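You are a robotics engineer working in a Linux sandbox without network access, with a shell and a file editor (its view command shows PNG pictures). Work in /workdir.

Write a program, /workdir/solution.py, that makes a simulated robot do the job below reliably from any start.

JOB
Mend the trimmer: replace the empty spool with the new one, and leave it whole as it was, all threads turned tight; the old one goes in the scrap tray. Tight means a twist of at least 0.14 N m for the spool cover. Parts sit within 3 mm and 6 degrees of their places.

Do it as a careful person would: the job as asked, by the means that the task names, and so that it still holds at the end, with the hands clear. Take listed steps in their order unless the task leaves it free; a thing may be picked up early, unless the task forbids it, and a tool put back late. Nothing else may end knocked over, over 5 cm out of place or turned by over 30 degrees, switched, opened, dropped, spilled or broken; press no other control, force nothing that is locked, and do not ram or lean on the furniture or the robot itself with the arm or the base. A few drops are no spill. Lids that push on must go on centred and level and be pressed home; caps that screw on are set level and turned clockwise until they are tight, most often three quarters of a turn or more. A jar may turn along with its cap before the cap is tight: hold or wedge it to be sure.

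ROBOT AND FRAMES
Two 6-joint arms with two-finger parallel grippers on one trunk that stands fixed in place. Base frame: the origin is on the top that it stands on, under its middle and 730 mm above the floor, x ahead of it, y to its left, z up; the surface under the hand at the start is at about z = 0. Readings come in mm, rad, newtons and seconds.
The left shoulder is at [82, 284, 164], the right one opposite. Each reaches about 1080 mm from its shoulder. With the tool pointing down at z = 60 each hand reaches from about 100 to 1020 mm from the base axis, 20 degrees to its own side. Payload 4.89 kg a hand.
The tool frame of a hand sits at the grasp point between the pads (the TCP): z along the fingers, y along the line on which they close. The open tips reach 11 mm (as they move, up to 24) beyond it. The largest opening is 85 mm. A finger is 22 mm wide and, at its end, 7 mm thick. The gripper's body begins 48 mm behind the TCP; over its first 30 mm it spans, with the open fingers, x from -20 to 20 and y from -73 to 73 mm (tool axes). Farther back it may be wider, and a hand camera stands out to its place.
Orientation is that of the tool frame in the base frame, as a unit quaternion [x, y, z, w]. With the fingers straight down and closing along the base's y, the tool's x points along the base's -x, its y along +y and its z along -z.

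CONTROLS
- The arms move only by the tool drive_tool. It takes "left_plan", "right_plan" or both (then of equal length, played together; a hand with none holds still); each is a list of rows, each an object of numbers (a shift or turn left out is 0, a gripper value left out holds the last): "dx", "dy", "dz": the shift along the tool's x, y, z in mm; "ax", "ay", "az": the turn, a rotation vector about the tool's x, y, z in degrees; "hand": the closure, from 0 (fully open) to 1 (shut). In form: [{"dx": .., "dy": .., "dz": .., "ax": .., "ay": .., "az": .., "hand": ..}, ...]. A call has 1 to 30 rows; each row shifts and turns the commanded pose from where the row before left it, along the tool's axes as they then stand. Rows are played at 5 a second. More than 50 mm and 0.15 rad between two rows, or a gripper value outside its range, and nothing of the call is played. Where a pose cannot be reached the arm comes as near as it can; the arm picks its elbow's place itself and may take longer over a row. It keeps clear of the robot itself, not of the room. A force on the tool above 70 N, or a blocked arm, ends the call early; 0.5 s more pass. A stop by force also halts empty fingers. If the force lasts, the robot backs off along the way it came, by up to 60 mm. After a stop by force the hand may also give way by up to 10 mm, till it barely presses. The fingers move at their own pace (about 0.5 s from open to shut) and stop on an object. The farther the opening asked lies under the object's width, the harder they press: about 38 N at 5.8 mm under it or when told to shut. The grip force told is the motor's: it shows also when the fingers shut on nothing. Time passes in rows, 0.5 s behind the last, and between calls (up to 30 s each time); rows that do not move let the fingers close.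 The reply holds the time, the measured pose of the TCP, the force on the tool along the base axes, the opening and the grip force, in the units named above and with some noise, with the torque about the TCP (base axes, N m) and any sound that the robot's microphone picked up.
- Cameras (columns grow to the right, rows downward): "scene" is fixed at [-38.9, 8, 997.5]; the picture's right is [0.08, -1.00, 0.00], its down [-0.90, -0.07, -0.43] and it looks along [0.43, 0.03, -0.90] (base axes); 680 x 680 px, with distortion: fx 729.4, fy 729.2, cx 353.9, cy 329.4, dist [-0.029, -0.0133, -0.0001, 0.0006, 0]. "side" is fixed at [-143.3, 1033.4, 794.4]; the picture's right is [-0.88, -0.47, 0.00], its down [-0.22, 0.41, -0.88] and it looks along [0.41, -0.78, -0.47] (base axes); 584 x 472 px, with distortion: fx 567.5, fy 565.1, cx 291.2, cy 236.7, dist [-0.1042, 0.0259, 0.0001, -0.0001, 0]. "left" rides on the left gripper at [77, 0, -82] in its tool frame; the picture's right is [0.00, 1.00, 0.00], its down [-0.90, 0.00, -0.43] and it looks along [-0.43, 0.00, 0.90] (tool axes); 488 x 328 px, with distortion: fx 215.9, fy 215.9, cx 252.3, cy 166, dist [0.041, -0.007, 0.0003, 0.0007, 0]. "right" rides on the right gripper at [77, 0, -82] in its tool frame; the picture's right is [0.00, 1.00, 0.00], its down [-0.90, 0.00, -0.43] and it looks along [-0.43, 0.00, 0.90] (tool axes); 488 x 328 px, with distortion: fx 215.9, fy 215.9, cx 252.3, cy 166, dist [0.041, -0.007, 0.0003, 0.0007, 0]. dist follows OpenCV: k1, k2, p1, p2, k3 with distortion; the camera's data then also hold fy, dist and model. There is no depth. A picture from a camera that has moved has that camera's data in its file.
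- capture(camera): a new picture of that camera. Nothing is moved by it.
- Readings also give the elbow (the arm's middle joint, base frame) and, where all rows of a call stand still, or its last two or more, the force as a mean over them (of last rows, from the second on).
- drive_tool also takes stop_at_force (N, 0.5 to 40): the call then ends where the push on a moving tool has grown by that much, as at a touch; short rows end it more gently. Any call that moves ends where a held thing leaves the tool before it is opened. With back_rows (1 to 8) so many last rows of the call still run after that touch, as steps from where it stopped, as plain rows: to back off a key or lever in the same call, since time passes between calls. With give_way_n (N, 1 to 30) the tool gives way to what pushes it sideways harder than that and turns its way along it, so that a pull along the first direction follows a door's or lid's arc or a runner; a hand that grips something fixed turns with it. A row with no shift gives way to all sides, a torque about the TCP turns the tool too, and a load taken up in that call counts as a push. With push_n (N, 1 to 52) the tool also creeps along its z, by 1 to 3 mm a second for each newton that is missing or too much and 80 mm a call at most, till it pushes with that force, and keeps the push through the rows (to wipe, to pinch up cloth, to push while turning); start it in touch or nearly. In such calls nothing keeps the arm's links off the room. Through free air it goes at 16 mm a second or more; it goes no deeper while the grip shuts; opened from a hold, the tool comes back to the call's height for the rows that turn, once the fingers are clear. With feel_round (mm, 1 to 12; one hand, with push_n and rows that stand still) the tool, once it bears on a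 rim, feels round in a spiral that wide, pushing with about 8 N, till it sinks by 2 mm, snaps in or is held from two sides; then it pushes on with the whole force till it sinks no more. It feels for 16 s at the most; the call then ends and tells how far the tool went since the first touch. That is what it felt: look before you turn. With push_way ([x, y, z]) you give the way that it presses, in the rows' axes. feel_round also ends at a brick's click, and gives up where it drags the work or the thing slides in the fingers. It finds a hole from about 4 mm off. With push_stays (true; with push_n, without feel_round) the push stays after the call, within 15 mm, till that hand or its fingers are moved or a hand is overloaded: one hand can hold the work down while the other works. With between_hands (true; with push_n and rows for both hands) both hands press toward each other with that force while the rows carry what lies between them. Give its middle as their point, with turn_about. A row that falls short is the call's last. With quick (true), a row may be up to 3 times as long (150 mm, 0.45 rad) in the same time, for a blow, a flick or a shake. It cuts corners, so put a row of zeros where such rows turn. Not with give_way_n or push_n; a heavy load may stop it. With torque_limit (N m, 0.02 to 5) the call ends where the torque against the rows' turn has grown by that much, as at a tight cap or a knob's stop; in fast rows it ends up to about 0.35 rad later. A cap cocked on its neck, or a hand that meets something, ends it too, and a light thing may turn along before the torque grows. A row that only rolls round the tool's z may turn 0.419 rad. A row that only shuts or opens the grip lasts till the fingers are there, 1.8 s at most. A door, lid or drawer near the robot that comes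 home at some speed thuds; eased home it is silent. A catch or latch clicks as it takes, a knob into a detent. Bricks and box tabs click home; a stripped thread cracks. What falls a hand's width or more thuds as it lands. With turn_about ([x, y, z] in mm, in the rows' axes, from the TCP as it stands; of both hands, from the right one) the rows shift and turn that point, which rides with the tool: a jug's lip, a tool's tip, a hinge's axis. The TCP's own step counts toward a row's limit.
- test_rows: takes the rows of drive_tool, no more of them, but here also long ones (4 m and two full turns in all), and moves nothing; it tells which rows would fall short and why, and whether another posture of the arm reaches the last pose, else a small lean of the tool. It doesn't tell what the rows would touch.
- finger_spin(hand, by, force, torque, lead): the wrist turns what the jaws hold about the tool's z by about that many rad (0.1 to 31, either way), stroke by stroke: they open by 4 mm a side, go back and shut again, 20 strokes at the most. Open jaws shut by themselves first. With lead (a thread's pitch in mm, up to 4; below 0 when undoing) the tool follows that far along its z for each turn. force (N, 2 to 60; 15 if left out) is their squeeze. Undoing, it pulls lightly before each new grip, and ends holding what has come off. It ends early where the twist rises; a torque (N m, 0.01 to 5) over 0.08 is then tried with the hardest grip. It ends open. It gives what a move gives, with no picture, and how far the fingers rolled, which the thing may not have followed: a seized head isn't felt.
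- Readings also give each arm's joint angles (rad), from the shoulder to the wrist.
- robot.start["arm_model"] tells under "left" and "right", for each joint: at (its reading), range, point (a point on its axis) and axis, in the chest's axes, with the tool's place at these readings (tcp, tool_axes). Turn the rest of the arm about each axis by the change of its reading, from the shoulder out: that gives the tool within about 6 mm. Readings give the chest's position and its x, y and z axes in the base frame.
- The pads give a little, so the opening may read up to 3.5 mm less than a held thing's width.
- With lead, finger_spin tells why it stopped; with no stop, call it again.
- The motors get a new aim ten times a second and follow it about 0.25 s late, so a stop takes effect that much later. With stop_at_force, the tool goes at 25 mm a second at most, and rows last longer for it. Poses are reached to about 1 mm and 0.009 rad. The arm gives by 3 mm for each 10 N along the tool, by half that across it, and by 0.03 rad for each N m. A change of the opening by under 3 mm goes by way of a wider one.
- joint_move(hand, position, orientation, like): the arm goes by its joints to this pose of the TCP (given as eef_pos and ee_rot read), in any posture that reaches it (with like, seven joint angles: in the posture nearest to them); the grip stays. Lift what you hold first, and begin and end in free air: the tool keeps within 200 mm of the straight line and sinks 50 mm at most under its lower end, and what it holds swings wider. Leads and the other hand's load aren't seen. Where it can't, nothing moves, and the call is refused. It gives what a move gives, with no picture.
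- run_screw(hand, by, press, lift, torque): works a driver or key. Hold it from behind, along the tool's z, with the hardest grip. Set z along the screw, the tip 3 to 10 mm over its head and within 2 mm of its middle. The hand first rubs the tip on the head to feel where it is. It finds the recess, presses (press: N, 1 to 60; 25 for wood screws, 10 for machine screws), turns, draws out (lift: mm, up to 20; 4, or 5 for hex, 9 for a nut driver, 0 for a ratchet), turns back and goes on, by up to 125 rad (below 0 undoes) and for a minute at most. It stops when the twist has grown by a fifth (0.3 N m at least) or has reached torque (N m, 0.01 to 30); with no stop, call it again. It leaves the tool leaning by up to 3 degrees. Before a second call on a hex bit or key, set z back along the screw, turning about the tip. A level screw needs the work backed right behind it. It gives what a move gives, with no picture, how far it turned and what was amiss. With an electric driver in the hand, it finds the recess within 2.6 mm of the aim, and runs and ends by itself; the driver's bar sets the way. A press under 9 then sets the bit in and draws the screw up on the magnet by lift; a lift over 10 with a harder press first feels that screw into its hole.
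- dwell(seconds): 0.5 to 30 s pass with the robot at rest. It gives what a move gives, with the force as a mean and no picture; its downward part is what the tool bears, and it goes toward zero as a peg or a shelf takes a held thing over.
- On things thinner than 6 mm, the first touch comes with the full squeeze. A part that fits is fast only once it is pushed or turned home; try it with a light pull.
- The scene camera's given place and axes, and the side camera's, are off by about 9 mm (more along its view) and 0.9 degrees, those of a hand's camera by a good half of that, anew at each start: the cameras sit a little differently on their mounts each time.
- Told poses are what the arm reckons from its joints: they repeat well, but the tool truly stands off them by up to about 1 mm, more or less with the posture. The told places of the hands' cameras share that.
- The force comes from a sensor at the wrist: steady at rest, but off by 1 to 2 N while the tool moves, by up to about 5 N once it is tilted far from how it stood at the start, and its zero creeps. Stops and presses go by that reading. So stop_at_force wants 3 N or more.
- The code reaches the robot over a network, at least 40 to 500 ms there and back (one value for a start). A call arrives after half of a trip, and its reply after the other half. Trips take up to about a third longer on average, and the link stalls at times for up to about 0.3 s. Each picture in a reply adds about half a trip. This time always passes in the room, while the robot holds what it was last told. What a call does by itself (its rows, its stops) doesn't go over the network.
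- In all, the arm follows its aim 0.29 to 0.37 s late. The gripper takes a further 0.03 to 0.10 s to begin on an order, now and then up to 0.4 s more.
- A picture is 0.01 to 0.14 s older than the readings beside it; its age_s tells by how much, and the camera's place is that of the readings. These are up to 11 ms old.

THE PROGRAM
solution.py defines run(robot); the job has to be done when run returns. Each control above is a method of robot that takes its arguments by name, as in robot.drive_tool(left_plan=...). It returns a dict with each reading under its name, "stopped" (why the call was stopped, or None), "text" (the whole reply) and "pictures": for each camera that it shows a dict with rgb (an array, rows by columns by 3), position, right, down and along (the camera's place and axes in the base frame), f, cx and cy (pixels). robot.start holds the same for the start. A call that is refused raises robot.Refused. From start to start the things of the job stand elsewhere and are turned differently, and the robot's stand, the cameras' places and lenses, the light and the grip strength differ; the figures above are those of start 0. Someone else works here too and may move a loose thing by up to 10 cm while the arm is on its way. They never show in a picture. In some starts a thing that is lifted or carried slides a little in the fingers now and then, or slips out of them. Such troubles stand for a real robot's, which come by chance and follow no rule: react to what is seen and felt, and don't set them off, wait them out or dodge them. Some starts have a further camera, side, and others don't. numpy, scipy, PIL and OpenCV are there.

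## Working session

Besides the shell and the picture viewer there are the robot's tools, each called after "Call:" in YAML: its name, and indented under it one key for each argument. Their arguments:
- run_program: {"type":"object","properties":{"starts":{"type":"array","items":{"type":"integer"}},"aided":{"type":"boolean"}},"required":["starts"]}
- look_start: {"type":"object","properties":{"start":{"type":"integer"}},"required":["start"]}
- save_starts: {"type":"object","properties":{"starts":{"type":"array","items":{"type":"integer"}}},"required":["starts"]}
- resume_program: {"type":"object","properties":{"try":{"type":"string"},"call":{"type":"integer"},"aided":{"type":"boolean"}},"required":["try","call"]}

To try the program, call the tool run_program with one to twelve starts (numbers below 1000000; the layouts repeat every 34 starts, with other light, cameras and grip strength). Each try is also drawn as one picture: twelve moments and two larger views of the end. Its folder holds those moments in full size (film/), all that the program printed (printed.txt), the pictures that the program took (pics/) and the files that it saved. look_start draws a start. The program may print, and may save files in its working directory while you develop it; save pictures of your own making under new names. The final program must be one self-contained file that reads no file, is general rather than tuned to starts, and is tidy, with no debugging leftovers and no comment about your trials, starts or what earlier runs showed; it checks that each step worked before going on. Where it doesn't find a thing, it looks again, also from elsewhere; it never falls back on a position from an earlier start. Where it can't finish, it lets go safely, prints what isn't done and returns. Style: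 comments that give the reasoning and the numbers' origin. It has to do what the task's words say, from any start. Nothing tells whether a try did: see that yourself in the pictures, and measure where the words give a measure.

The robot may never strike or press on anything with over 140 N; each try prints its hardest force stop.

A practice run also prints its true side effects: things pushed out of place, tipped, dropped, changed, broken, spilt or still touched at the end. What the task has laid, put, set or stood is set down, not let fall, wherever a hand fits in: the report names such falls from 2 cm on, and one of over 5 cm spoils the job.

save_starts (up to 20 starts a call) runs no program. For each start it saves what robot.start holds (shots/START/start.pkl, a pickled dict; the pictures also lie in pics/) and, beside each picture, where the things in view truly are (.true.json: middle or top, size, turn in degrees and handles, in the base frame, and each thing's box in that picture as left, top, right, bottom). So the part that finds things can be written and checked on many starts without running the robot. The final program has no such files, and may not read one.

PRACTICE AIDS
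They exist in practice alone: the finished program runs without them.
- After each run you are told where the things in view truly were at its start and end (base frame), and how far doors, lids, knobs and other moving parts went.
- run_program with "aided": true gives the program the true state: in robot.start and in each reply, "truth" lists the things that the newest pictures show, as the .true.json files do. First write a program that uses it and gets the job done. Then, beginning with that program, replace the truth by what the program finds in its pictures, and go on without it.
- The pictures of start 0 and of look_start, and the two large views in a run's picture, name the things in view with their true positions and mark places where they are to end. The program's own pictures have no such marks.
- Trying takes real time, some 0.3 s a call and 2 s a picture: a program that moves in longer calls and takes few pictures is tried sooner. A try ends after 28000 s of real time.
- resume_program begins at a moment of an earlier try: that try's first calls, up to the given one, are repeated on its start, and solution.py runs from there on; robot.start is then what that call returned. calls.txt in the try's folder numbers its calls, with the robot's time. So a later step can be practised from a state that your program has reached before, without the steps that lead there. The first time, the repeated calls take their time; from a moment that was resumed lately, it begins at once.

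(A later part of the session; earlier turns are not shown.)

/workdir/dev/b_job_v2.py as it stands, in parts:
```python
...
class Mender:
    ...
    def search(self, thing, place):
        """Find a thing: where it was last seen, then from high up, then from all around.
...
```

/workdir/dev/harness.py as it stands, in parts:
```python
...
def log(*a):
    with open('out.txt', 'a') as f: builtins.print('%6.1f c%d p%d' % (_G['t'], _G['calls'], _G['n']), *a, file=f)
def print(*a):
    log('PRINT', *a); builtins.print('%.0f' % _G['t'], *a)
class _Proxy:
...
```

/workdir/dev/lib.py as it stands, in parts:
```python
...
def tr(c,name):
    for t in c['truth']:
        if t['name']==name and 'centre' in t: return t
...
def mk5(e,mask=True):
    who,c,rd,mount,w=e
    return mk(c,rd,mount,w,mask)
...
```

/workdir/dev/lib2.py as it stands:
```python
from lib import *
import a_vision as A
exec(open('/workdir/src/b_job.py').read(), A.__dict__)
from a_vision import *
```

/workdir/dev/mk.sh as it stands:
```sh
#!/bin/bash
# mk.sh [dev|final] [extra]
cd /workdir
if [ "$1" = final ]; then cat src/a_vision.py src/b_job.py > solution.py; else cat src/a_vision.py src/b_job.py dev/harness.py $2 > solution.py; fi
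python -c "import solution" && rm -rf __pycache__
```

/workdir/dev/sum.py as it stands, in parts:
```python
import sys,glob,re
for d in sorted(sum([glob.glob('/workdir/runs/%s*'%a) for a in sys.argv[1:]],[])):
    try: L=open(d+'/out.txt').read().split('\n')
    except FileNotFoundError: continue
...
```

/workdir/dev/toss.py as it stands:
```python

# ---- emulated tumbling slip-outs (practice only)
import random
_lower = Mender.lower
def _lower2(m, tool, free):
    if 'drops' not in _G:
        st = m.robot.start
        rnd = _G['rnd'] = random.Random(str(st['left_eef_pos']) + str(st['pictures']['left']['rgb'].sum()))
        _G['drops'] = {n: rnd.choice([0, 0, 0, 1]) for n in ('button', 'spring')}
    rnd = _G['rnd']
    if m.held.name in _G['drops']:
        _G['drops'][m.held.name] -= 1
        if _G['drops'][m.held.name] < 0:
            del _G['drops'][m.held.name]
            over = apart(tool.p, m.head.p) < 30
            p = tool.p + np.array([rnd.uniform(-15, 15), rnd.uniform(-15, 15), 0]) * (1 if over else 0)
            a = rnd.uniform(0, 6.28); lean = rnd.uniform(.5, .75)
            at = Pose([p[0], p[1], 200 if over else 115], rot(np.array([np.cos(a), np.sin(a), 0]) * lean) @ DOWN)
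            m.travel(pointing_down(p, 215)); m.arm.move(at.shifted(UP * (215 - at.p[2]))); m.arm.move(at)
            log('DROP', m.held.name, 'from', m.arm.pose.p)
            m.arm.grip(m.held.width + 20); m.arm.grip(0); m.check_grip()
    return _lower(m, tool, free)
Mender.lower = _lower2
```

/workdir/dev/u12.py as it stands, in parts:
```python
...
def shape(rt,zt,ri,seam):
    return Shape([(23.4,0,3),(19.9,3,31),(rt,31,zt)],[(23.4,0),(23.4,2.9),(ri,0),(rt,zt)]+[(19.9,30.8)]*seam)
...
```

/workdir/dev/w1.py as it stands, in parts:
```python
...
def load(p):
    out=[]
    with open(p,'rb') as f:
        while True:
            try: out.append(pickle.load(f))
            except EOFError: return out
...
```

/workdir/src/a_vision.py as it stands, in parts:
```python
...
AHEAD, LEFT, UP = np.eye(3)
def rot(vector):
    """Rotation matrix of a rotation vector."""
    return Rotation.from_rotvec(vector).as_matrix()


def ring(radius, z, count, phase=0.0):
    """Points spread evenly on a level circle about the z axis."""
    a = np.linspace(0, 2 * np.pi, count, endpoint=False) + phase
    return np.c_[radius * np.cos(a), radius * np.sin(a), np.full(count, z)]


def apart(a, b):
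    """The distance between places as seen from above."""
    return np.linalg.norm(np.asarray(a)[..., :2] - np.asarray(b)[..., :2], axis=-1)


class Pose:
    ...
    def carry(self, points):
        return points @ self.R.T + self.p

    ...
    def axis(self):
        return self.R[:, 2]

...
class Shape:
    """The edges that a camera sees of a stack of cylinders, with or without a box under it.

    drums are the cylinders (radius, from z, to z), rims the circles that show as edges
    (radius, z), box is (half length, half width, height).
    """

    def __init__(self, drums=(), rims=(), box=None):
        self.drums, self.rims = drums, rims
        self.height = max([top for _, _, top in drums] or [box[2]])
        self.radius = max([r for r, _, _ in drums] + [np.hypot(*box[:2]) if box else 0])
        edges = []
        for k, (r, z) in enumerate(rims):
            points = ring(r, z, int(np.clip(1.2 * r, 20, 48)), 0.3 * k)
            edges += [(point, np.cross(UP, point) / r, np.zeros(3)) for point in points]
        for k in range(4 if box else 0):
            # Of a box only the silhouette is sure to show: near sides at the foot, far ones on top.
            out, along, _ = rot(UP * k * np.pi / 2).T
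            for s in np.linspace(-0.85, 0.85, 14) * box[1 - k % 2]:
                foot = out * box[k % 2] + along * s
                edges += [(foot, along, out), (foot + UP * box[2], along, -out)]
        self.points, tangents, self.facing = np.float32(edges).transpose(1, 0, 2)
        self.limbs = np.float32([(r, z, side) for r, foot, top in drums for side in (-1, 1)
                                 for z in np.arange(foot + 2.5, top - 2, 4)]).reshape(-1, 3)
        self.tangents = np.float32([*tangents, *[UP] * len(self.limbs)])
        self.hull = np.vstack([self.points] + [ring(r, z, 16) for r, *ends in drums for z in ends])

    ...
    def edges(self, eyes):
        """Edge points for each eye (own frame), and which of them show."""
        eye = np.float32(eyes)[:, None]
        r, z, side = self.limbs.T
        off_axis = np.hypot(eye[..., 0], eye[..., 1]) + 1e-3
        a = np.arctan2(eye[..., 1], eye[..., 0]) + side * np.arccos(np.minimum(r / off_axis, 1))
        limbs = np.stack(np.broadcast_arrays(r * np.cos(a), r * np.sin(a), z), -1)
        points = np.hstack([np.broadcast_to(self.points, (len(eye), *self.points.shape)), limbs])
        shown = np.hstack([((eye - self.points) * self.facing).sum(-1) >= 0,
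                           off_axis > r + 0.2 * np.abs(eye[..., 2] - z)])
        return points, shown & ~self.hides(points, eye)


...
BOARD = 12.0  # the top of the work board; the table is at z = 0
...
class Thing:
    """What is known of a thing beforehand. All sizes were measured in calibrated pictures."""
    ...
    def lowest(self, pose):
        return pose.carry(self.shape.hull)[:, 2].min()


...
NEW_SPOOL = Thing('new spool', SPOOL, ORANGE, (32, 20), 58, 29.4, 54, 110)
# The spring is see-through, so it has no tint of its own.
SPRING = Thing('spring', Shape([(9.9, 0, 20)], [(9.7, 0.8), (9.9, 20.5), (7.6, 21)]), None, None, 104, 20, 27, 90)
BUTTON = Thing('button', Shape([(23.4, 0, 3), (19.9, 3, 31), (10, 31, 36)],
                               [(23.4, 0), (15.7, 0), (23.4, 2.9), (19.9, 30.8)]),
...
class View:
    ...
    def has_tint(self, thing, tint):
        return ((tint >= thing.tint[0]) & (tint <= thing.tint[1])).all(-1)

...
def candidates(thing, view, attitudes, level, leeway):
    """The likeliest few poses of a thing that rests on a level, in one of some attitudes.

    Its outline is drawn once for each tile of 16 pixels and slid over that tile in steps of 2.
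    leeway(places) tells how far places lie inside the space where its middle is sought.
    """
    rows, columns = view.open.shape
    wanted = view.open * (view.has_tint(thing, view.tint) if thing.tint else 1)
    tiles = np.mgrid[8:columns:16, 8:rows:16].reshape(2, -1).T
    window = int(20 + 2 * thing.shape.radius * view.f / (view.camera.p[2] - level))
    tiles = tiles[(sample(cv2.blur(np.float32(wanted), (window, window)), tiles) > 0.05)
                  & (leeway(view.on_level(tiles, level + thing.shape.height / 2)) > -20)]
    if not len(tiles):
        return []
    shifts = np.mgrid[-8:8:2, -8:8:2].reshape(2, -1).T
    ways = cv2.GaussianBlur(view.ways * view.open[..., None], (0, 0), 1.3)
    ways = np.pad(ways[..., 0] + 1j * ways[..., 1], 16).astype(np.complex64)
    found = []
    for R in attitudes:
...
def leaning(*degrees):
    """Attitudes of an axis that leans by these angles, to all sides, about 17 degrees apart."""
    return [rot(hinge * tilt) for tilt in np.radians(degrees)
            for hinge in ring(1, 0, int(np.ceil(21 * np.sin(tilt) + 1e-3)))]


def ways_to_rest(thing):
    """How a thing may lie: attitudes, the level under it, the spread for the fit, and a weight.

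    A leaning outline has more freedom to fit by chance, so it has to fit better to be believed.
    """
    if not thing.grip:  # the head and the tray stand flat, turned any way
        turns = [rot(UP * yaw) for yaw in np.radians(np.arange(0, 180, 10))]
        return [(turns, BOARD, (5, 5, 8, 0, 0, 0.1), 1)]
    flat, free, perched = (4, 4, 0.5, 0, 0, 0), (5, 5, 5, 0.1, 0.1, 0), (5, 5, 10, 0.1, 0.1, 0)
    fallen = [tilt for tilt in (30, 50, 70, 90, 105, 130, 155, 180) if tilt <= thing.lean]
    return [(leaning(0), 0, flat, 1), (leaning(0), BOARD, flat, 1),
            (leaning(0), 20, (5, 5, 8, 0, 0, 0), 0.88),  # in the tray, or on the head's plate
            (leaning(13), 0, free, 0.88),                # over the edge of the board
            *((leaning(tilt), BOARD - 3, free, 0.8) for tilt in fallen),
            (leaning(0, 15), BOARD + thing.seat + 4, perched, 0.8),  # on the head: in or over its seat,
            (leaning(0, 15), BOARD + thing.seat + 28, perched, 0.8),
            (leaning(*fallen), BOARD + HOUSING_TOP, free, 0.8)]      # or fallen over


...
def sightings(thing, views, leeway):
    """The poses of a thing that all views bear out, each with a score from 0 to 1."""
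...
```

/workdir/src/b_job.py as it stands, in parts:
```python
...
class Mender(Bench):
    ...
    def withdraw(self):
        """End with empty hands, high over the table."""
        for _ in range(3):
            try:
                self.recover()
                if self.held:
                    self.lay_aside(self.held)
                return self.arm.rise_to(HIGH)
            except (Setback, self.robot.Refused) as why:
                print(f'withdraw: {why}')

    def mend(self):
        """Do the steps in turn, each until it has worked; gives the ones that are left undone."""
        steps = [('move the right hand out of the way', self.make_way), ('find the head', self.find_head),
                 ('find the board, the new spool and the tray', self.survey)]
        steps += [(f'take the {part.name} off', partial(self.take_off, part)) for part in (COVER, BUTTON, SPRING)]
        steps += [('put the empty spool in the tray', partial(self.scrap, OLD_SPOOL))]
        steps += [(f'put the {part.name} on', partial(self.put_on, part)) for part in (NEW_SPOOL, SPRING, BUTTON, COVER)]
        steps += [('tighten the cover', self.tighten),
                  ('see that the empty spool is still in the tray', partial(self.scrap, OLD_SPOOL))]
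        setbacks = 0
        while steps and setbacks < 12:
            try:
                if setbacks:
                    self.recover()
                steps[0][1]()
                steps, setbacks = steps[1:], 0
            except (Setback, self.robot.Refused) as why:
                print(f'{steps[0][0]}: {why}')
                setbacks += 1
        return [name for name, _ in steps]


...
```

View /workdir/view/a.png

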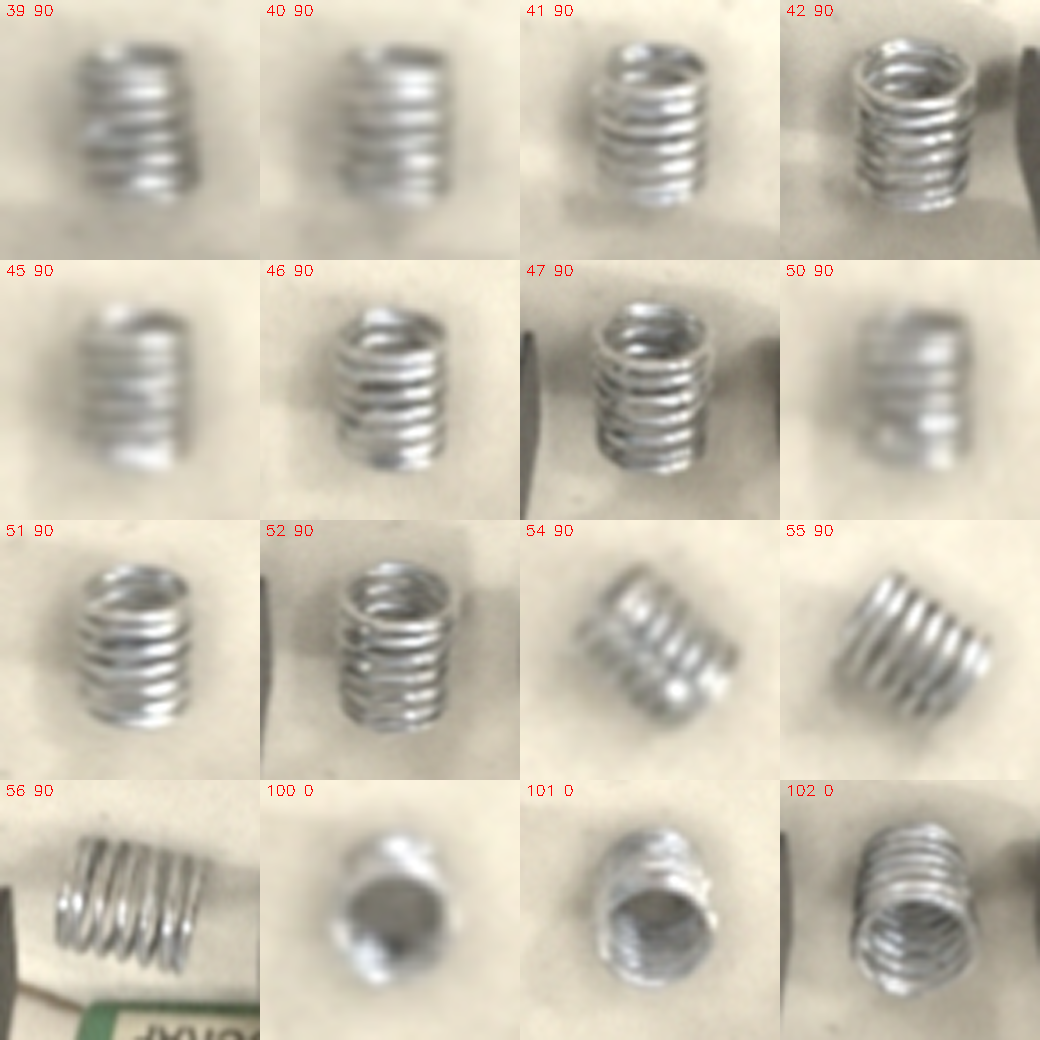

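```bash
cd /workdir && cp src/a_vision.py dev/a_vision_v4.py && cp src/b_job.py dev/b_job_v4.py && python - <<'E'
import re
p='src/a_vision.py'; s=open(p).read()
s=s.replace("""    rows, columns = view.open.shape
    wanted = view.open * (view.has_tint(thing, view.tint) if thing.tint else 1)
    tiles = np.mgrid[8:columns:16, 8:rows:16].reshape(2, -1).T
    window = int(20 + 2 * thing.shape.radius * view.f / (view.camera.p[2] - level))
""","""    depth = view.camera.p[2] - level
    if depth < thing.shape.height + 20:  # the camera does not look down on that level
        return []
    rows, columns = view.open.shape
    wanted = view.open * (view.has_tint(thing, view.tint) if thing.tint else 1)
    tiles = np.mgrid[8:columns:16, 8:rows:16].reshape(2, -1).T
    window = int(20 + 2 * thing.shape.radius * view.f / depth)
""")
s=s.replace("""    return [rot(hinge * tilt) for tilt in np.radians(degrees)
            for hinge in ring(1, 0, int(np.ceil(21 * np.sin(tilt) + 1e-3)))]
""","""    return [rot(UP * yaw) @ rot(LEFT * tilt) for tilt in np.radians(degrees)
            for yaw in np.linspace(0, 2 * np.pi, int(np.ceil(21 * np.sin(tilt) + 1e-3)), endpoint=False)]
""")
s=s.replace("""    fallen = [tilt for tilt in (30, 50, 70, 90, 105, 130, 155, 180) if tilt <= thing.lean]
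    return [(leaning(0), 0, flat, 1), (leaning(0), BOARD, flat, 1),
""","""    fallen = [tilt for tilt in (30, 50, 70, 90, 105, 130, 155, 180) if tilt <= thing.lean]
    lying = (0.5, 4, 4, 0.15, 0.03, 0)  # its own x is upright then
    return [(leaning(0), 0, flat, 1), (leaning(0), BOARD, flat, 1),
            *((leaning(90), level, lying, 0.95) for level in (0, BOARD) if 90 in fallen),
""")
open(p,'w').write(s)
E
cd dev && cat > w2.py <<'E'
from lib2 import *
import re,glob,sys
from multiprocessing import Pool
def cases(name, runs):
    out=[]
    for f in sorted(sum([glob.glob(f'/workdir/runs/{r}_*/out.txt') for r in runs],[])):
        for l in open(f):
            m=re.search(r' p(\d+)  ranked %s (\d) w (\d+) '%name,l)
            if m and int(m[3])<=150: out.append((f.split('/')[-2],int(m[1]),int(m[2]),int(m[3])))
    return out
_L={}
def views(run,n,k):
    if run not in _L: _L.clear(); _L[run]=load(run)
    L=_L[run]; return [mk5(e) for e in L[n-k:n]], L[n-1][1]
def axis_of(t):
    a=np.radians(t['yaw']+90); b=np.radians(t['tilt']); return np.array([np.cos(a)*np.sin(b),np.sin(a)*np.sin(b),np.cos(b)])
def one(c):
    run,n,k,w=c; vs,cap=views(run,n,k); t=tr(cap,TN)
    if not t: return None
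    ctr=np.array(t['centre'],float)
    if apart(ctr,vs[-1].camera.p)>160: return None
    lee=lambda places: 25-apart(places,ctr)
    S=[(s,p) for s,p in sightings(TH,vs,lee) if not (ctr[2]>20 and TH.lowest(p)<8 and t['foot_top_z'][0]>5)]
    S.sort(key=lambda e:-e[0])
    if not S: return c,t,0,None,0
    up=[s for s,p in S if (p.tilt<.4)!=(t['tilt']<25)]
    return c,t,S[0][0],S[0][1],max(up+[0])
if __name__=='__main__':
    TN,TH='coil spring',SPRING
    C=cases('spring',sys.argv[1:])
    with Pool(4) as P: R=[r for r in P.map(one,C,chunksize=4) if r]
    ups=[]
    for c,t,s,p,o in R:
        if p is None: print(c,'none'); continue
        err=p.carry(UP*11)-t['centre']; ang=np.degrees(np.arccos(min(1,abs(p.axis@axis_of(t)))))
        if t['tilt']<5 and p.tilt<.1: ups.append((s,o)); continue
        print(c,'true',t['tilt'],t['yaw'],'s %.2f o %.2f'%(s,o),err,'tilt %.0f ang %.0f'%(np.degrees(p.tilt),ang))
    u=np.array(ups); print(len(u),'upright ok; min margin',np.sort(u[:,0]-u[:,1])[:6],'mean',u.mean(0))
E
export OMP_NUM_THREADS=1 OPENBLAS_NUM_THREADS=1; nproc; time python w2.py 025 026 027 028
```

```text
1
('026_start42', 27, 3, 20) true 0 -89.0 s 0.05 o 0.05 [-3.91 -2.86 -1.12] tilt 90 ang 90
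('026_start45', 30, 2, 150) true 0 -90.0 s 0.38 o 0.38 [-2.06 -1.07 -1.09] tilt 90 ang 90
('026_start47', 27, 3, 20) true 0 -89.0 s 0.04 o 0.04 [19.73 14.13 -3.86] tilt 90 ang 90
('028_start56', 42, 2, 150) true 90 -62.0 s 0.46 o 0.41 [-3.04  5.56 -0.12] tilt 90 ang 87
('028_start57', 23, 2, 150) true 180 99.0 s 0.49 o 0.49 [-0.26 -2.4  -0.  ] tilt 0 ang 0
('028_start57', 24, 3, 20) true 180 99.0 s 0.44 o 0.44 [-0.2   0.35 -0.07] tilt 0 ang 0
('028_start57', 40, 2, 150) true 180 158.0 s 0.47 o 0.47 [-0.35 -0.26  0.  ] tilt 0 ang 0
('028_start57', 41, 3, 20) true 180 158.0 s 0.52 o 0.52 [-0.67 -0.07  0.03] tilt 0 ang 0
('028_start58', 17, 2, 150) true 90 -107.0 s 0.45 o 0.33 [-2.68  1.6  -0.15] tilt 90 ang 86
('028_start58', 19, 2, 150) true 90 -107.0 s 0.47 o 0.41 [ 0.01  1.87 -0.06] tilt 90 ang 83
('028_start58', 20, 3, 20) true 90 -107.0 s 0.43 o 0.43 [ 1.78 -0.5   0.89] tilt 0 ang 90
('028_start58', 40, 2, 150) true 90 -90.0 s 0.42 o 0.42 [-3.16  0.07 -0.01] tilt 90 ang 85
('028_start58', 41, 3, 20) true 90 -90.0 s 0.42 o 0.39 [-2.39  0.08  0.02] tilt 89 ang 85
('028_start58', 45, 2, 150) true 90 -90.0 s 0.47 o 0.34 [-0.93  0.63 -0.09] tilt 90 ang 86
('028_start58', 46, 3, 20) true 90 -90.0 s 0.50 o 0.39 [-1.53  0.14 -0.05] tilt 90 ang 86
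('028_start58', 50, 2, 150) true 90 -90.0 s 0.46 o 0.40 [-2.55  0.47 -0.05] tilt 90 ang 84
('028_start58', 51, 3, 20) true 90 -90.0 s 0.41 o 0.38 [ 2.3   1.13 -1.1 ] tilt 74 ang 17
('028_start58', 54, 2, 150) true 90 -44.0 s 0.39 o 0.32 [ 0.15 -1.8  -0.09] tilt 90 ang 81
('028_start58', 55, 3, 20) true 90 -44.0 s 0.44 o 0.27 [ 0.06 -0.4  -0.15] tilt 90 ang 1
('028_start58', 58, 2, 150) true 90 179.0 s 0.44 o 0.40 [-0.5   1.59 -0.92] tilt 71 ang 89
('028_start58', 59, 3, 20) true 90 179.0 s 0.37 o 0.35 [3.24 1.91 0.  ] tilt 91 ang 90
('028_start58', 62, 2, 150) true 90 179.0 s 0.42 o 0.33 [-0.57  1.77 -0.55] tilt 71 ang 90
('028_start58', 63, 3, 20) true 90 179.0 s 0.36 o 0.36 [2.33 4.39 1.02] tilt 0 ang 90
('028_start58', 66, 2, 150) true 90 179.0 s 0.39 o 0.33 [-1.05  2.97 -0.05] tilt 70 ang 88
('028_start58', 92, 2, 150) true 90 179.0 s 0.43 o 0.40 [-0.76  1.65 -0.15] tilt 89 ang 4
('028_start58', 93, 3, 20) true 90 179.0 s 0.40 o 0.40 [1.89 3.19 0.94] tilt 0 ang 90
('028_start58', 96, 2, 150) true 90 177.0 s 0.38 o 0.38 [-2.88  1.67  0.98] tilt 0 ang 90
('028_start58', 97, 3, 20) true 90 177.0 s 0.41 o 0.33 [ 1.07  1.09 -0.08] tilt 79 ang 11
('028_start59', 17, 2, 150) true 90 -66.0 s 0.51 o 0.44 [ 1.37 -3.71 -0.14] tilt 90 ang 34
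('028_start59', 19, 2, 150) true 90 -66.0 s 0.49 o 0.48 [ 3.52 -0.37 -0.14] tilt 90 ang 79
('028_start59', 20, 3, 20) true 90 -66.0 s 0.43 o 0.38 [-1.22 -0.79  1.54] tilt 79 ang 12
('028_start59', 23, 2, 150) true 180 -157.0 s 0.49 o 0.49 [ 0.08 -1.8  -0.  ] tilt 0 ang 0
('028_start59', 24, 3, 20) true 180 -157.0 s 0.49 o 0.49 [-0.47  0.3  -0.06] tilt 0 ang 0
('028_start59', 40, 2, 150) true 180 -156.0 s 0.51 o 0.51 [-0.19 -0.46  0.  ] tilt 0 ang 0
('028_start59', 41, 3, 20) true 180 -156.0 s 0.53 o 0.53 [-0.1  -0.52 -0.  ] tilt 0 ang 0
49 upright ok; min margin [0.03 0.03 0.04 0.04 0.05 0.05] mean [0.48 0.37]
real	0m35.521s
user	1m7.908s
sys	0m1.320s
```

```bash
cd /workdir && python - <<'E'
p='src/a_vision.py'; s=open(p).read()
s=s.replace("""    drums are the cylinders (radius, from z, to z), rims the circles that show as edges
    (radius, z), box is (half length, half width, height).
    \"\"\"

    def __init__(self, drums=(), rims=(), box=None):
""","""    drums are the cylinders (radius, from z, to z), rims the circles that show as edges
    (radius, z), ribs those that do so only where they face the camera within 40 degrees, and
    box is (half length, half width, height).
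    \"\"\"

    def __init__(self, drums=(), rims=(), ribs=(), box=None):
""")
s=s.replace("""        for k in range(4 if box else 0):
""","""        smooth = len(edges)
        edges += [(point, np.cross(UP, point) / r, point * [1, 1, 0] / r) for r, z in ribs for point in ring(r, z, 20)]
        ribbed = range(smooth, len(edges))
        for k in range(4 if box else 0):
""")
s=s.replace("""        self.limbs = np.float32([(r, z, side)""","""        self.squarely = np.isin(range(len(edges)), ribbed) * np.cos(0.7)
        self.limbs = np.float32([(r, z, side)""")
s=s.replace("""        shown = np.hstack([((eye - self.points) * self.facing).sum(-1) >= 0,
""","""        rays = eye - self.points
        shown = np.hstack([(rays * self.facing).sum(-1) >= self.squarely * np.linalg.norm(rays, axis=-1),
""")
s=s.replace("""[(9.7, 0.8), (9.9, 20.5), (7.6, 21)]), None""","""[(9.7, 0.8), (9.9, 20.5), (7.6, 21)], [(9.9, z) for z in (5, 9, 13, 17)]), None""")
open(p,'w').write(s)
E
cd dev; export OMP_NUM_THREADS=1 OPENBLAS_NUM_THREADS=1; python w2.py 025 026 027 028 | grep -v "true 180"
```

```text
('026_start47', 27, 3, 20) true 0 -89.0 s 0.04 o 0.04 [16.54 14.25 -1.09] tilt 90 ang 90
('028_start56', 42, 2, 150) true 90 -62.0 s 0.45 o 0.41 [-3.42  5.59 -0.15] tilt 91 ang 84
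('028_start58', 17, 2, 150) true 90 -107.0 s 0.42 o 0.33 [-2.73  1.66 -0.14] tilt 90 ang 86
('028_start58', 19, 2, 150) true 90 -107.0 s 0.46 o 0.41 [ 0.01  1.85 -0.07] tilt 90 ang 83
('028_start58', 20, 3, 20) true 90 -107.0 s 0.49 o 0.43 [-1.43  0.93 -0.02] tilt 89 ang 2
('028_start58', 40, 2, 150) true 90 -90.0 s 0.43 o 0.42 [-2.92  0.35 -0.06] tilt 90 ang 86
('028_start58', 41, 3, 20) true 90 -90.0 s 0.52 o 0.39 [-1.66  0.64 -0.12] tilt 90 ang 1
('028_start58', 45, 2, 150) true 90 -90.0 s 0.46 o 0.34 [-0.89  0.66 -0.13] tilt 90 ang 87
('028_start58', 46, 3, 20) true 90 -90.0 s 0.44 o 0.39 [-1.12  0.94 -0.09] tilt 90 ang 1
('028_start58', 50, 2, 150) true 90 -90.0 s 0.45 o 0.40 [-2.52  0.54 -0.08] tilt 90 ang 85
('028_start58', 51, 3, 20) true 90 -90.0 s 0.53 o 0.38 [-0.99  1.   -0.11] tilt 90 ang 1
('028_start58', 54, 2, 150) true 90 -44.0 s 0.40 o 0.32 [-0.12 -2.   -0.11] tilt 90 ang 80
('028_start58', 55, 3, 20) true 90 -44.0 s 0.43 o 0.27 [ 0.03 -0.48 -0.17] tilt 90 ang 1
('028_start58', 58, 2, 150) true 90 179.0 s 0.47 o 0.40 [-1.14  1.71 -0.13] tilt 90 ang 87
('028_start58', 59, 3, 20) true 90 179.0 s 0.36 o 0.35 [ 0.29  1.93 -0.57] tilt 73 ang 87
('028_start58', 62, 2, 150) true 90 179.0 s 0.45 o 0.33 [-1.5  1.7 -0.1] tilt 90 ang 88
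('028_start58', 63, 3, 20) true 90 179.0 s 0.36 o 0.36 [2.33 4.39 1.02] tilt 0 ang 90
('028_start58', 66, 2, 150) true 90 179.0 s 0.40 o 0.33 [-2.    2.76  2.16] tilt 68 ang 88
('028_start58', 92, 2, 150) true 90 179.0 s 0.44 o 0.40 [-1.69  1.62 -0.1 ] tilt 90 ang 87
('028_start58', 93, 3, 20) true 90 179.0 s 0.42 o 0.40 [ 0.37  1.72 -0.17] tilt 89 ang 1
('028_start58', 96, 2, 150) true 90 177.0 s 0.40 o 0.38 [-0.75  1.34 -0.11] tilt 90 ang 88
('028_start58', 97, 3, 20) true 90 177.0 s 0.46 o 0.33 [ 0.38 -0.53 -0.03] tilt 90 ang 0
('028_start59', 17, 2, 150) true 90 -66.0 s 0.53 o 0.44 [ 0.79 -0.04 -0.12] tilt 90 ang 3
('028_start59', 19, 2, 150) true 90 -66.0 s 0.50 o 0.48 [-0.1  -0.66 -0.5 ] tilt 70 ang 20
('028_start59', 20, 3, 20) true 90 -66.0 s 0.48 o 0.38 [ 0.35 -0.4   0.01] tilt 90 ang 3
51 upright ok; min margin [0.   0.03 0.03 0.03 0.04 0.05] mean [0.47 0.35]
```

```bash
cd /workdir && python - <<'E'
p='src/a_vision.py'; s=open(p).read()
s=s.replace("""        smooth = len(edges)
        edges += [(point, np.cross(UP, point) / r, point * [1, 1, 0] / r) for r, z in ribs for point in ring(r, z, 20)]
        ribbed = range(smooth, len(edges))
""","")
s=s.replace("""        self.points, tangents, self.facing = np.float32(edges).transpose(1, 0, 2)
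        self.squarely = np.isin(range(len(edges)), ribbed) * np.cos(0.7)
""","""        first_rib = len(edges)
        edges += [(out * r + UP * z, np.cross(UP, out), out) for r, z in ribs for out in ring(1, 0, 20)]
        self.points, tangents, self.facing = np.float32(edges).transpose(1, 0, 2)
        self.least_facing = np.cos(0.7) * (np.arange(len(edges)) >= first_rib)
""")
s=s.replace("self.squarely","self.least_facing")
s=s.replace("""# The spring is see-through, so it has no tint of its own.
SPRING = Thing('spring', Shape([(9.9, 0, 20)], [(9.7, 0.8), (9.9, 20.5), (7.6, 21)], [(9.9, z) for z in (5, 9, 13, 17)]), None, None, 104, 20, 27, 90)
""","""# The spring is see-through, so it has no tint of its own. It is as long as it is wide, so only
# its coils tell which way it lies.
SPRING = Thing('spring', Shape([(9.9, 0, 20)], [(9.7, 0.8), (9.9, 20.5), (7.6, 21)],
                               [(9.9, z) for z in (5, 9, 13, 17)]),
               None, None, 104, 20, 27, 90)
""")
s=s.replace("lying, 0.95) for","lying, 0.9) for")
open(p,'w').write(s)
p='src/b_job.py'; s=open(p).read()
s=s.replace("while steps and setbacks < 12:","while steps and setbacks < 20:")
open(p,'w').write(s)
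E
grep -n "lying\|SPRING =" src/a_vision.py; cd dev; sed -i "s/ups.append((s,o)); continue/ups.append((s,o,c[2])); continue/; s/print(len(u),'upright ok.*/[print(k,'views: min margins',np.sort((u[:,0]-u[:,1])[u[:,2]==k])[:6]) for k in (2,3)]/" w2.py; export OMP_NUM_THREADS=1 OPENBLAS_NUM_THREADS=1; python w2.py 024 025 026 027 028 | grep -v "true 180" | grep -v ", 2, 150) true 90"
```

```text
156:SPRING = Thing('spring', Shape([(9.9, 0, 20)], [(9.7, 0.8), (9.9, 20.5), (7.6, 21)],
398:    lying = (0.5, 4, 4, 0.15, 0.03, 0)  # its own x is upright then
400:            *((leaning(90), level, lying, 0.9) for level in (0, BOARD) if 90 in fallen),
('026_start47', 27, 3, 20) true 0 -89.0 s 0.04 o 0.04 [16.54 14.25 -1.09] tilt 90 ang 90
('028_start58', 20, 3, 20) true 90 -107.0 s 0.47 o 0.43 [-1.43  0.93 -0.02] tilt 89 ang 2
('028_start58', 41, 3, 20) true 90 -90.0 s 0.49 o 0.39 [-1.66  0.64 -0.12] tilt 90 ang 1
('028_start58', 46, 3, 20) true 90 -90.0 s 0.41 o 0.39 [-1.12  0.94 -0.09] tilt 90 ang 1
('028_start58', 51, 3, 20) true 90 -90.0 s 0.50 o 0.38 [-0.99  1.   -0.11] tilt 90 ang 1
('028_start58', 55, 3, 20) true 90 -44.0 s 0.40 o 0.27 [ 0.03 -0.48 -0.17] tilt 90 ang 1
('028_start58', 59, 3, 20) true 90 179.0 s 0.36 o 0.35 [ 0.29  1.93 -0.57] tilt 73 ang 87
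('028_start58', 63, 3, 20) true 90 179.0 s 0.36 o 0.36 [2.33 4.39 1.02] tilt 0 ang 90
('028_start58', 93, 3, 20) true 90 179.0 s 0.40 o 0.40 [1.89 3.19 0.94] tilt 0 ang 90
('028_start58', 97, 3, 20) true 90 177.0 s 0.44 o 0.33 [ 0.38 -0.53 -0.03] tilt 90 ang 0
('028_start59', 20, 3, 20) true 90 -66.0 s 0.46 o 0.38 [ 0.35 -0.4   0.01] tilt 90 ang 3
2 views: min margins [0.03 0.03 0.04 0.04 0.05 0.05]
3 views: min margins [0.   0.06 0.06 0.08 0.09 0.1 ]
```

```bash
cd /workdir && python - <<'E'
p='src/b_job.py'; s=open(p).read()
s=s.replace("""            except (Setback, self.robot.Refused) as why:
                print(f'{steps[0][0]}: {why}')
""","""            except Exception as why:  # a refused call or a picture that defeats a fit is a setback too
                print(f'{steps[0][0]}: {why}')
""")
open(p,'w').write(s)
p='dev/harness.py'; s=open(p).read()
s=s.replace("""    log('PRINT', *a); builtins""","""    import sys
    if sys.exc_info()[0] not in (None, Setback): log('EXC', traceback.format_exc())
    log('PRINT', *a); builtins""")
open(p,'w').write(s)
E
dev/mk.sh dev dev/toss.py
```

```text
(no output)
```

Call:
run_program:
  starts: [55,56,58]
  aided: true

```text
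start 55: the program ran to its end; ended at 932 s after 636 calls; force stops 0; side effects: none; picture: runs/029_start55/film.png
truly, at the start (base frame, mm): new spool middle [197.0, -129.0, 30.0], turned -44.0 degrees; bump button middle [360.0, 30.0, 129.0], turned -90.0 degrees; spool cover middle [360.0, 30.0, 107.0], turned -90.0 degrees; scrap tray top [367.0, -130.0, 16.0], turned -159.0 degrees; leaflet middle [615.0, 30.0, 133.0], turned -90.0 degrees; grease tin middle [670.0, -390.0, 31.0], turned -90.0 degrees; hand cleaner tin middle [660.0, -510.0, 50.0], turned -90.0 degrees; trimmer head middle [395.0, 30.0, 72.0], turned -90.0 degrees; scrap tray middle [367.0, -130.0, 27.0], turned 21.0 degrees; cream work board middle [365.0, 30.0, 6.0], turned -90.0 degrees; blue t-shirt middle [333.0, -552.0, 48.0], its own corners (two of the hem, then the upper outer ends) [[427.0, -544.0, 8.0], [323.0, -571.0, 6.0], [414.0, -423.0, 16.0], [403.0, -612.0, 5.0]], the middle of its top edge [223.0, -520.0, 9.0], 12% lying open; washing basket middle [325.0, -530.0, 43.0], turned -90.0 degrees; grinding paste tin middle [630.0, -620.0, 24.0], turned -90.0 degrees
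truly, at the end (base frame, mm): new spool middle [360.0, 31.0, 93.0], turned -102.0 degrees; bump button middle [360.0, 30.0, 129.0], turned -15.0 degrees; spool cover middle [360.0, 30.0, 107.0], turned -87.0 degrees; empty spool middle [369.0, -130.0, 39.0], turned -90.0 degrees; scrap tray top [367.0, -130.0, 16.0], turned -159.0 degrees; scrap tray middle [367.0, -130.0, 27.0], turned 21.0 degrees; trimmer head middle [395.0, 30.0, 72.0], turned -90.0 degrees; cream work board middle [365.0, 30.0, 6.0], turned -90.0 degrees; leaflet middle [615.0, 30.0, 133.0], turned -90.0 degrees
250 put the new spool on: the new spool is no longer where it was seen
302 put the new spool on: the new spool was askew in the hand, and is set down for a new grip
386 put the spring on: the spring slipped out
455 put the spring on: the spring was askew in the hand, and is set down for a new grip
501 put the spring on: the spring was askew in the hand, and is set down for a new grip
569 put the spring on: the spring was askew in the hand, and is set down for a new grip
656 put the button on: the button slipped out
734 put the button on: the button was askew in the hand, and is set down for a new grip
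932 The trimmer is mended.

start 56: the program ran to its end; ended at 706 s after 437 calls; force stops 0; side effects: none; picture: runs/029_start56/film.png
truly, at the start (base frame, mm): new spool middle [219.0, 8.0, 34.0], turned -160.0 degrees; bump button middle [360.0, 130.0, 129.0], turned -90.0 degrees; spool cover middle [360.0, 130.0, 107.0], turned -90.0 degrees; scrap tray top [425.0, -145.0, 16.0], turned 90.0 degrees; leaflet middle [627.0, 80.0, 133.0], turned -91.0 degrees; scrap tray middle [425.0, -145.0, 27.0], turned -90.0 degrees; grease tin middle [670.0, -290.0, 31.0], turned -90.0 degrees; trimmer head middle [395.0, 130.0, 72.0], turned -90.0 degrees; cream work board middle [365.0, 130.0, 6.0], turned -90.0 degrees; hand cleaner tin middle [660.0, -410.0, 50.0], turned -90.0 degrees
truly, at the end (base frame, mm): new spool middle [358.0, 132.0, 93.0], turned 144.0 degrees; bump button middle [358.0, 133.0, 129.0], turned -101.0 degrees; spool cover middle [358.0, 132.0, 107.0], turned -101.0 degrees; empty spool middle [424.0, -144.0, 39.0], turned -90.0 degrees; scrap tray top [425.0, -145.0, 16.0], turned 90.0 degrees; scrap tray middle [425.0, -145.0, 27.0], turned -90.0 degrees; leaflet middle [627.0, 80.0, 133.0], turned -91.0 degrees; trimmer head middle [393.0, 132.0, 72.0], turned -91.0 degrees; grease tin middle [670.0, -290.0, 31.0], turned -90.0 degrees; blue t-shirt middle [333.0, -453.0, 48.0], its own corners (two of the hem, then the upper outer ends) [[427.0, -444.0, 8.0], [323.0, -472.0, 6.0], [414.0, -324.0, 16.0], [402.0, -512.0, 5.0]], the middle of its top edge [223.0, -420.0, 9.0], 12% lying open; cream work board middle [365.0, 130.0, 6.0], turned -90.0 degrees; washing basket middle [325.0, -430.0, 43.0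], turned -90.0 degrees
155 take the button off: the button slipped out
232 take the spring off: the arm does not reach the pose
414 put the new spool on: the new spool does not go home, and is set down for a new grip
705 The trimmer is mended.

start 58: the program ran to its end; ended at 1005 s after 576 calls; force stops 0; side effects: none; picture: runs/029_start58/film.png
truly, at the start (base frame, mm): new spool middle [209.0, -57.0, 32.0], turned -94.0 degrees; bump button middle [360.0, 130.0, 129.0], turned -90.0 degrees; spool cover middle [360.0, 130.0, 107.0], turned -90.0 degrees; scrap tray top [425.0, -145.0, 16.0], turned 90.0 degrees; leaflet middle [620.0, 210.0, 133.0], turned -91.0 degrees; scrap tray middle [425.0, -145.0, 27.0], turned -90.0 degrees; trimmer head middle [395.0, 130.0, 72.0], turned -90.0 degrees; cream work board middle [365.0, 130.0, 6.0], turned -90.0 degrees
truly, at the end (base frame, mm): new spool middle [359.0, 132.0, 93.0], turned -95.0 degrees; bump button middle [359.0, 133.0, 129.0], turned -75.0 degrees; spool cover middle [359.0, 132.0, 107.0], turned -92.0 degrees; empty spool middle [427.0, -145.0, 39.0], turned -90.0 degrees; scrap tray top [425.0, -145.0, 16.0], turned 90.0 degrees; scrap tray middle [425.0, -145.0, 27.0], turned -90.0 degrees; trimmer head middle [394.0, 131.0, 72.0], turned -91.0 degrees; grease tin middle [670.0, -290.0, 31.0], turned -90.0 degrees; blue t-shirt middle [333.0, -453.0, 48.0], its own corners (two of the hem, then the upper outer ends) [[427.0, -444.0, 8.0], [323.0, -472.0, 6.0], [414.0, -324.0, 16.0], [402.0, -512.0, 5.0]], the middle of its top edge [223.0, -420.0, 9.0], 12% lying open; cream work board middle [365.0, 130.0, 6.0], turned -90.0 degrees; washing basket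 middle [325.0, -430.0, 43.0], turned -90.0 degrees; hand cleaner tin middle [660.0, -410.0, 50.0], turned -90.0 degrees
166 take the button off: the button slipped out
382 put the new spool on: the new spool was askew in the hand, and is set down for a new grip
496 put the spring on: the spring slipped out
634 put the spring on: the spring is not to be seen
718 put the spring on: the spring was askew in the hand, and is set down for a new grip
1005 The trimmer is mended.
```

```bash
cd /workdir && grep -l EXC runs/029*/out.txt; awk '$1>395 && $1<600' runs/029_start55/out.txt | grep -v "  stop" | cut -c1-170; echo; awk '$1>195 && $1<240' runs/029_start56/out.txt | cut -c1-200;  echo; awk '$1>350 && $1<420' runs/029_start56/out.txt | cut -c1-200; echo;  awk '$1>495 && $1<720' runs/029_start58/out.txt | grep -v "  stop" | cut -c1-170
```

```text
 396.0 c220 p41  ranked spring 2 w 150 0.25 err [ 109.95 -221.4    91.31] tilt 28/90 at [252.0, 249.0, 22.0] other [(0.21, [350, 30, 134])] 1.8s
 401.8 c224 p43  ranked spring 2 w 400 0.45 err [-1.55  5.13 -9.53] tilt 13/90 at [252.0, 249.0, 22.0] other [(0.31, [252, 236, 30])] 2.2s
 408.5 c228 p45  ranked spring 2 w 150 0.47 err [ -0.05   2.32 -11.02] tilt 0/90 at [252.0, 249.0, 22.0] other [(0.22, [244, 231, 26])] 1.6s
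 411.5 c229 p45   short left hand would fall short: row 3 (row 3: the arm would meet the robot's body; short by 39.0 mm and 0.0 rad; n
 413.9 c231 p46  ranked spring 3 w 20 0.50 err [ 0.32  0.73 -0.05] tilt 89/90 at [252.0, 249.0, 22.0] other [] 0.6s
 433.2 c244 p47   support pick_up spring 0.58 err [ 0.33  0.89 -1.03] tilt 89/90 at [252.0, 249.0, 22.0]
 434.8 c245 p47  closed spring 19.4 [-13.54   0.    22.65] F [ 0.  -0.6  1.6] yaw -8 lean 0 swivel -89
 451.7 c253 p47  lower spring [451.71 131.53  21.9 ] above 0.4 off [0.95 0.04] yaw -60 lean 1
 455.3 c255 p47 PRINT put the spring on: the spring was askew in the hand, and is set down for a new grip
 465.2 c262 p49  ranked spring 2 w 150 0.44 err [  2.38   3.77 -10.99] tilt 0/90 at [448.0, 141.0, 22.0] other [(0.21, [447, 117, 9])] 1.6s
 471.1 c265 p50  ranked spring 3 w 20 0.46 err [ 0.46  1.52 -0.13] tilt 91/90 at [448.0, 141.0, 22.0] other [] 0.5s
 490.0 c276 p51   support pick_up spring 0.48 err [ 0.36  1.47 -0.08] tilt 91/90 at [448.0, 141.0, 22.0]
 491.6 c277 p51  closed spring 20.2 [-12.77   0.    26.12] F [-0.1 -0.3 -0.1] yaw -65 lean 19 swivel -72
 498.3 c280 p51  lower spring [451.71 131.53  21.9 ] above -0.6 off [0.05 0.57] yaw -60 lean 18
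 501.4 c282 p51 PRINT put the spring on: the spring was askew in the hand, and is set down for a new grip
 511.3 c289 p53  ranked spring 2 w 150 0.42 err [0.14 0.11 2.21] tilt 30/90 at [447.0, 140.0, 22.0] other [(0.21, [447, 115, 9])] 1.7s
 521.5 c293 p54  ranked spring 3 w 20 0.42 err [  2.11   4.34 -11.01] tilt 0/90 at [447.0, 140.0, 22.0] other [] 0.5s
 545.6 c305 p55   support pick_up spring 0.56 err [ 2.28  1.47 -0.26] tilt 89/90 at [447.0, 140.0, 22.0]
 547.2 c306 p55  closed spring 20.2 [ 8.57  0.   29.91] F [-0.8  0.1  0.9] yaw 121 lean 39 swivel 50
 565.9 c312 p55  lower spring [451.71 131.53  13.95] above 0.3 off [0.29 0.02] yaw -90 lean 39
 569.2 c314 p55 PRINT put the spring on: the spring was askew in the hand, and is set down for a new grip
 580.1 c321 p57  ranked spring 2 w 150 0.50 err [  5.62  -1.42 -11.96] tilt 0/0 at [452.0, 132.0, 23.0] other [(0.21, [449, 100, 10])] 1.5s
 585.9 c324 p58  ranked spring 3 w 20 0.47 err [  4.53  -0.11 -12.01] tilt 0/0 at [452.0, 132.0, 23.0] other [] 0.5s
 594.6 c330 p59   support pick_up spring 0.65 err [ 0.1  -0.08 -0.08] tilt 0/0 at [452.0, 132.0, 23.0]
 596.3 c331 p59  closed spring 19.1 [ 0.06 -0.   27.18] F [ 0.4 -0.3  0.4] yaw -0 lean 0 swivel 0

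 199.7 c92 p14   stop drive_tool row 15 F by as much as was asked; the co [435.9, 6.9, 44.8] [-0.1, 0.4, 1.7] [-0.06, -0.02, 0.01] 39.6
 199.7 c92 p14  lower button [435.73   6.86  12.  ] above -0.1 off [0.19 0.04] yaw -0 lean 0
 207.3 c97 p15   support review head 0.76 err [0.59 1.45 0.  ]
 222.0 c107 p15  closed spring 20.0 [ 0.01 -0.   26.2 ] F [-0.3  0.4  0.2] yaw -0 lean 0 swivel -0
 232.4 c112 p15 PRINT take the spring off: the arm does not reach the pose

 352.9 c189 p26   stop drive_tool row 5 F by as much as was asked; the com [362.4, 130.8, 191.9] [1.1, -0.8, 0.0] [0.05, -0.04, -0.02] 28.3
 352.9 c189 p26  lower new spool [359.52 131.48  70.  ] above 66.4 off [-0.04 -0.68] yaw -0 lean 8
 364.5 c190 p26   stop drive_tool row 5 it sank and bears again, or is hel [362.7, 130.5, 131.0] [1.1, -0.3, 2.5] [0.01, 0.01, -0.01] 28.3
 370.2 c195 p26   stop drive_tool row 3 F by as much as was asked; the com [362.7, 131.2, 132.0] [1.0, -0.6, -0.4] [-0.02, 0.05, -0.01] 28.3
 370.2 c195 p26  lower new spool [359.52 131.48  70.  ] above 6.5 off [ 0.26 -0.28] yaw -0 lean 8
 377.3 c196 p26   stop drive_tool row 5 it sank and bears again, or is hel [362.0, 129.7, 130.3] [0.3, -0.4, 0.8] [0.0, 0.11, -0.01] 28.3
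 384.1 c202 p26   stop drive_tool row 3 F by as much as was asked; the com [362.5, 131.0, 130.4] [-1.1, -3.4, 0.6] [-0.13, 0.11, 0.01] 28.3
 384.1 c202 p26  lower new spool [359.52 131.48  70.  ] above 4.9 off [ 0.06 -0.48] yaw -0 lean 8
 392.1 c203 p26   stop drive_tool row 5 it sank and bears again, or is hel [358.9, 129.9, 129.7] [2.1, 0.4, 1.5] [-0.04, 0.1, -0.01] 28.3
 398.9 c209 p26   stop drive_tool row 3 F by as much as was asked; the com [362.4, 131.5, 129.8] [-4.7, -2.3, -0.5] [0.01, 0.05, 0.0] 28.3
 398.9 c209 p26  lower new spool [359.52 131.48  70.  ] above 4.3 off [-0.04  0.02] yaw -0 lean 8
 398.9 c209 p26  home new spool False 4.3
 411.1 c215 p26   stop drive_tool row 14 F by as much as was asked; the co [279.4, 30.0, 71.8] [0.5, 0.2, 0.3] [-0.02, 0.05, 0.01] 28.3
 411.1 c215 p26  lower new spool [275.53  30.55  12.  ] above 4.3 off [ 0.95 -0.55] yaw -0 lean 8
 414.3 c217 p26 PRINT put the new spool on: the new spool does not go home, and is set down for a new grip

 496.5 c231 p37 PRINT put the spring on: the spring slipped out
 503.7 c236 p38   support seen_in_seat spring 0.18 err [ 7.34 33.41 20.  ] tilt 0/0 at [352.0, 99.0, 109.0]
 503.7 c236 p38  seat spring inf
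 508.8 c240 p40  ranked spring 2 w 150 0.26 err [ 9.56 36.02  3.39] tilt 30/0 at [352.0, 99.0, 109.0] other [(0.24, [333, 128, 154])] 1.6s
 516.4 c244 p42  ranked spring 2 w 400 0.29 err [ 3.18 28.42 19.54] tilt 15/0 at [352.0, 99.0, 109.0] other [(0.23, [340, 102, 159])] 2.1s
 523.8 c248 p44  ranked spring 2 w 400 0.45 err [-1.12  2.6   7.43] tilt 1/0 at [352.0, 99.0, 109.0] other [(0.33, [356, 132, 119])] 2.2s
 531.4 c252 p46  ranked spring 2 w 150 0.24 err [-16.53  25.05  44.68] tilt 14/0 at [352.0, 99.0, 109.0] other [(0.21, [340, 98, 129])] 1.6s
 539.0 c256 p48  ranked spring 2 w 400 0.30 err [-250.36  283.87  -98.15] tilt 13/0 at [352.0, 99.0, 109.0] other [(0.29, [460, -180, 13])] 2.4s
 547.4 c260 p50  ranked spring 2 w 150 0.20 err [-121.17  358.97  -85.87] tilt 49/0 at [352.0, 99.0, 109.0] other [(0.08, [124, 388, 21])] 1.1s
 555.2 c264 p52  ranked spring 2 w 400 0.25 (no truth) [479.78 123.83  21.9 ] tilt 90 other [(0.18, [529, 319, 32])] 1.7s
 563.0 c268 p54  ranked spring 2 w 400 0.45 err [ -5.76 -13.29  19.47] tilt 3/0 at [352.0, 99.0, 109.0] other [(0.33, [421, -414, 22])] 2.2s
 571.9 c272 p56  ranked spring 2 w 150 0.28 err [-7.13 -0.15 15.53] tilt 1/0 at [352.0, 99.0, 109.0] other [(0.23, [214, 135, 21])] 1.5s
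 580.1 c276 p58  ranked spring 2 w 400 0.25 err [55.18 53.17 -1.66] tilt 95/0 at [352.0, 99.0, 109.0] other [(0.25, [344, 181, 156])] 2.0s
 590.1 c280 p60  ranked spring 2 w 400 0.30 err [-114.69 -476.38  -86.02] tilt 0/0 at [352.0, 99.0, 109.0] other [(0.26, [230, -208, 10])] 2.5s
 598.7 c284 p62  ranked spring 2 w 150 0.15 (no truth) [ 242.16 -285.13   11.83] tilt 15 other [(0.13, [238, -489, 21])] 1.4s
 607.6 c288 p64  ranked spring 2 w 400 0.34 (no truth) [478.28 145.43  24.53] tilt 56 other [(0.23, [478, -92, 12])] 1.8s
 616.5 c292 p66  ranked spring 2 w 150 0.23 (no truth) [488.84 125.78  22.03] tilt 0 other [(0.18, [397, 169, 105])] 1.6s
 624.8 c296 p68  ranked spring 2 w 400 0.29 err [-11.4   23.38  21.65] tilt 4/0 at [352.0, 99.0, 109.0] other [(0.24, [233, 468, 9])] 2.5s
 633.5 c300 p70  ranked spring 2 w 400 0.21 (no truth) [481.31 109.49  21.28] tilt 34 other [(0.18, [408, 148, 106])] 1.8s
 633.5 c300 p70 PRINT put the spring on: the spring is not to be seen
 642.4 c304 p71   support seen_in_seat spring 0.13 err [ 8.22 33.15 21.28] tilt 0/0 at [352.0, 99.0, 109.0]
 642.4 c304 p71  seat spring inf
 647.6 c308 p73  ranked spring 2 w 150 0.25 err [-18.72  29.28  48.08] tilt 8/0 at [352.0, 99.0, 109.0] other [(0.24, [345, 132, 133])] 1.7s
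 655.1 c312 p75  ranked spring 2 w 400 0.34 err [ 3.12 32.41 13.45] tilt 13/0 at [352.0, 99.0, 109.0] other [(0.25, [346, 132, 149])] 2.0s
 663.0 c316 p77  ranked spring 2 w 150 0.31 err [-6.85  3.48 16.51] tilt 1/0 at [352.0, 99.0, 109.0] other [(0.26, [334, 131, 155])] 1.8s
 672.2 c320 p78  ranked spring 3 w 20 0.33 err [1.65 3.58 4.71] tilt 26/0 at [352.0, 99.0, 109.0] other [(0.13, [351, 120, 130])] 0.7s
 693.3 c333 p79   support pick_up spring 0.50 err [1.41 3.66 4.66] tilt 26/0 at [352.0, 99.0, 109.0]
 695.8 c334 p79  closed spring 19.2 [-2.8  -0.   30.23] F [ 1.2 -0.8  1.1] yaw 80 lean 12 swivel -23
 714.5 c342 p79  lower spring [428.89 411.02  12.  ] above 1.7 off [-0.22 -0.42] yaw -0 lean 23
 718.3 c344 p79 PRINT put the spring on: the spring was askew in the hand, and is set down for a new grip
```

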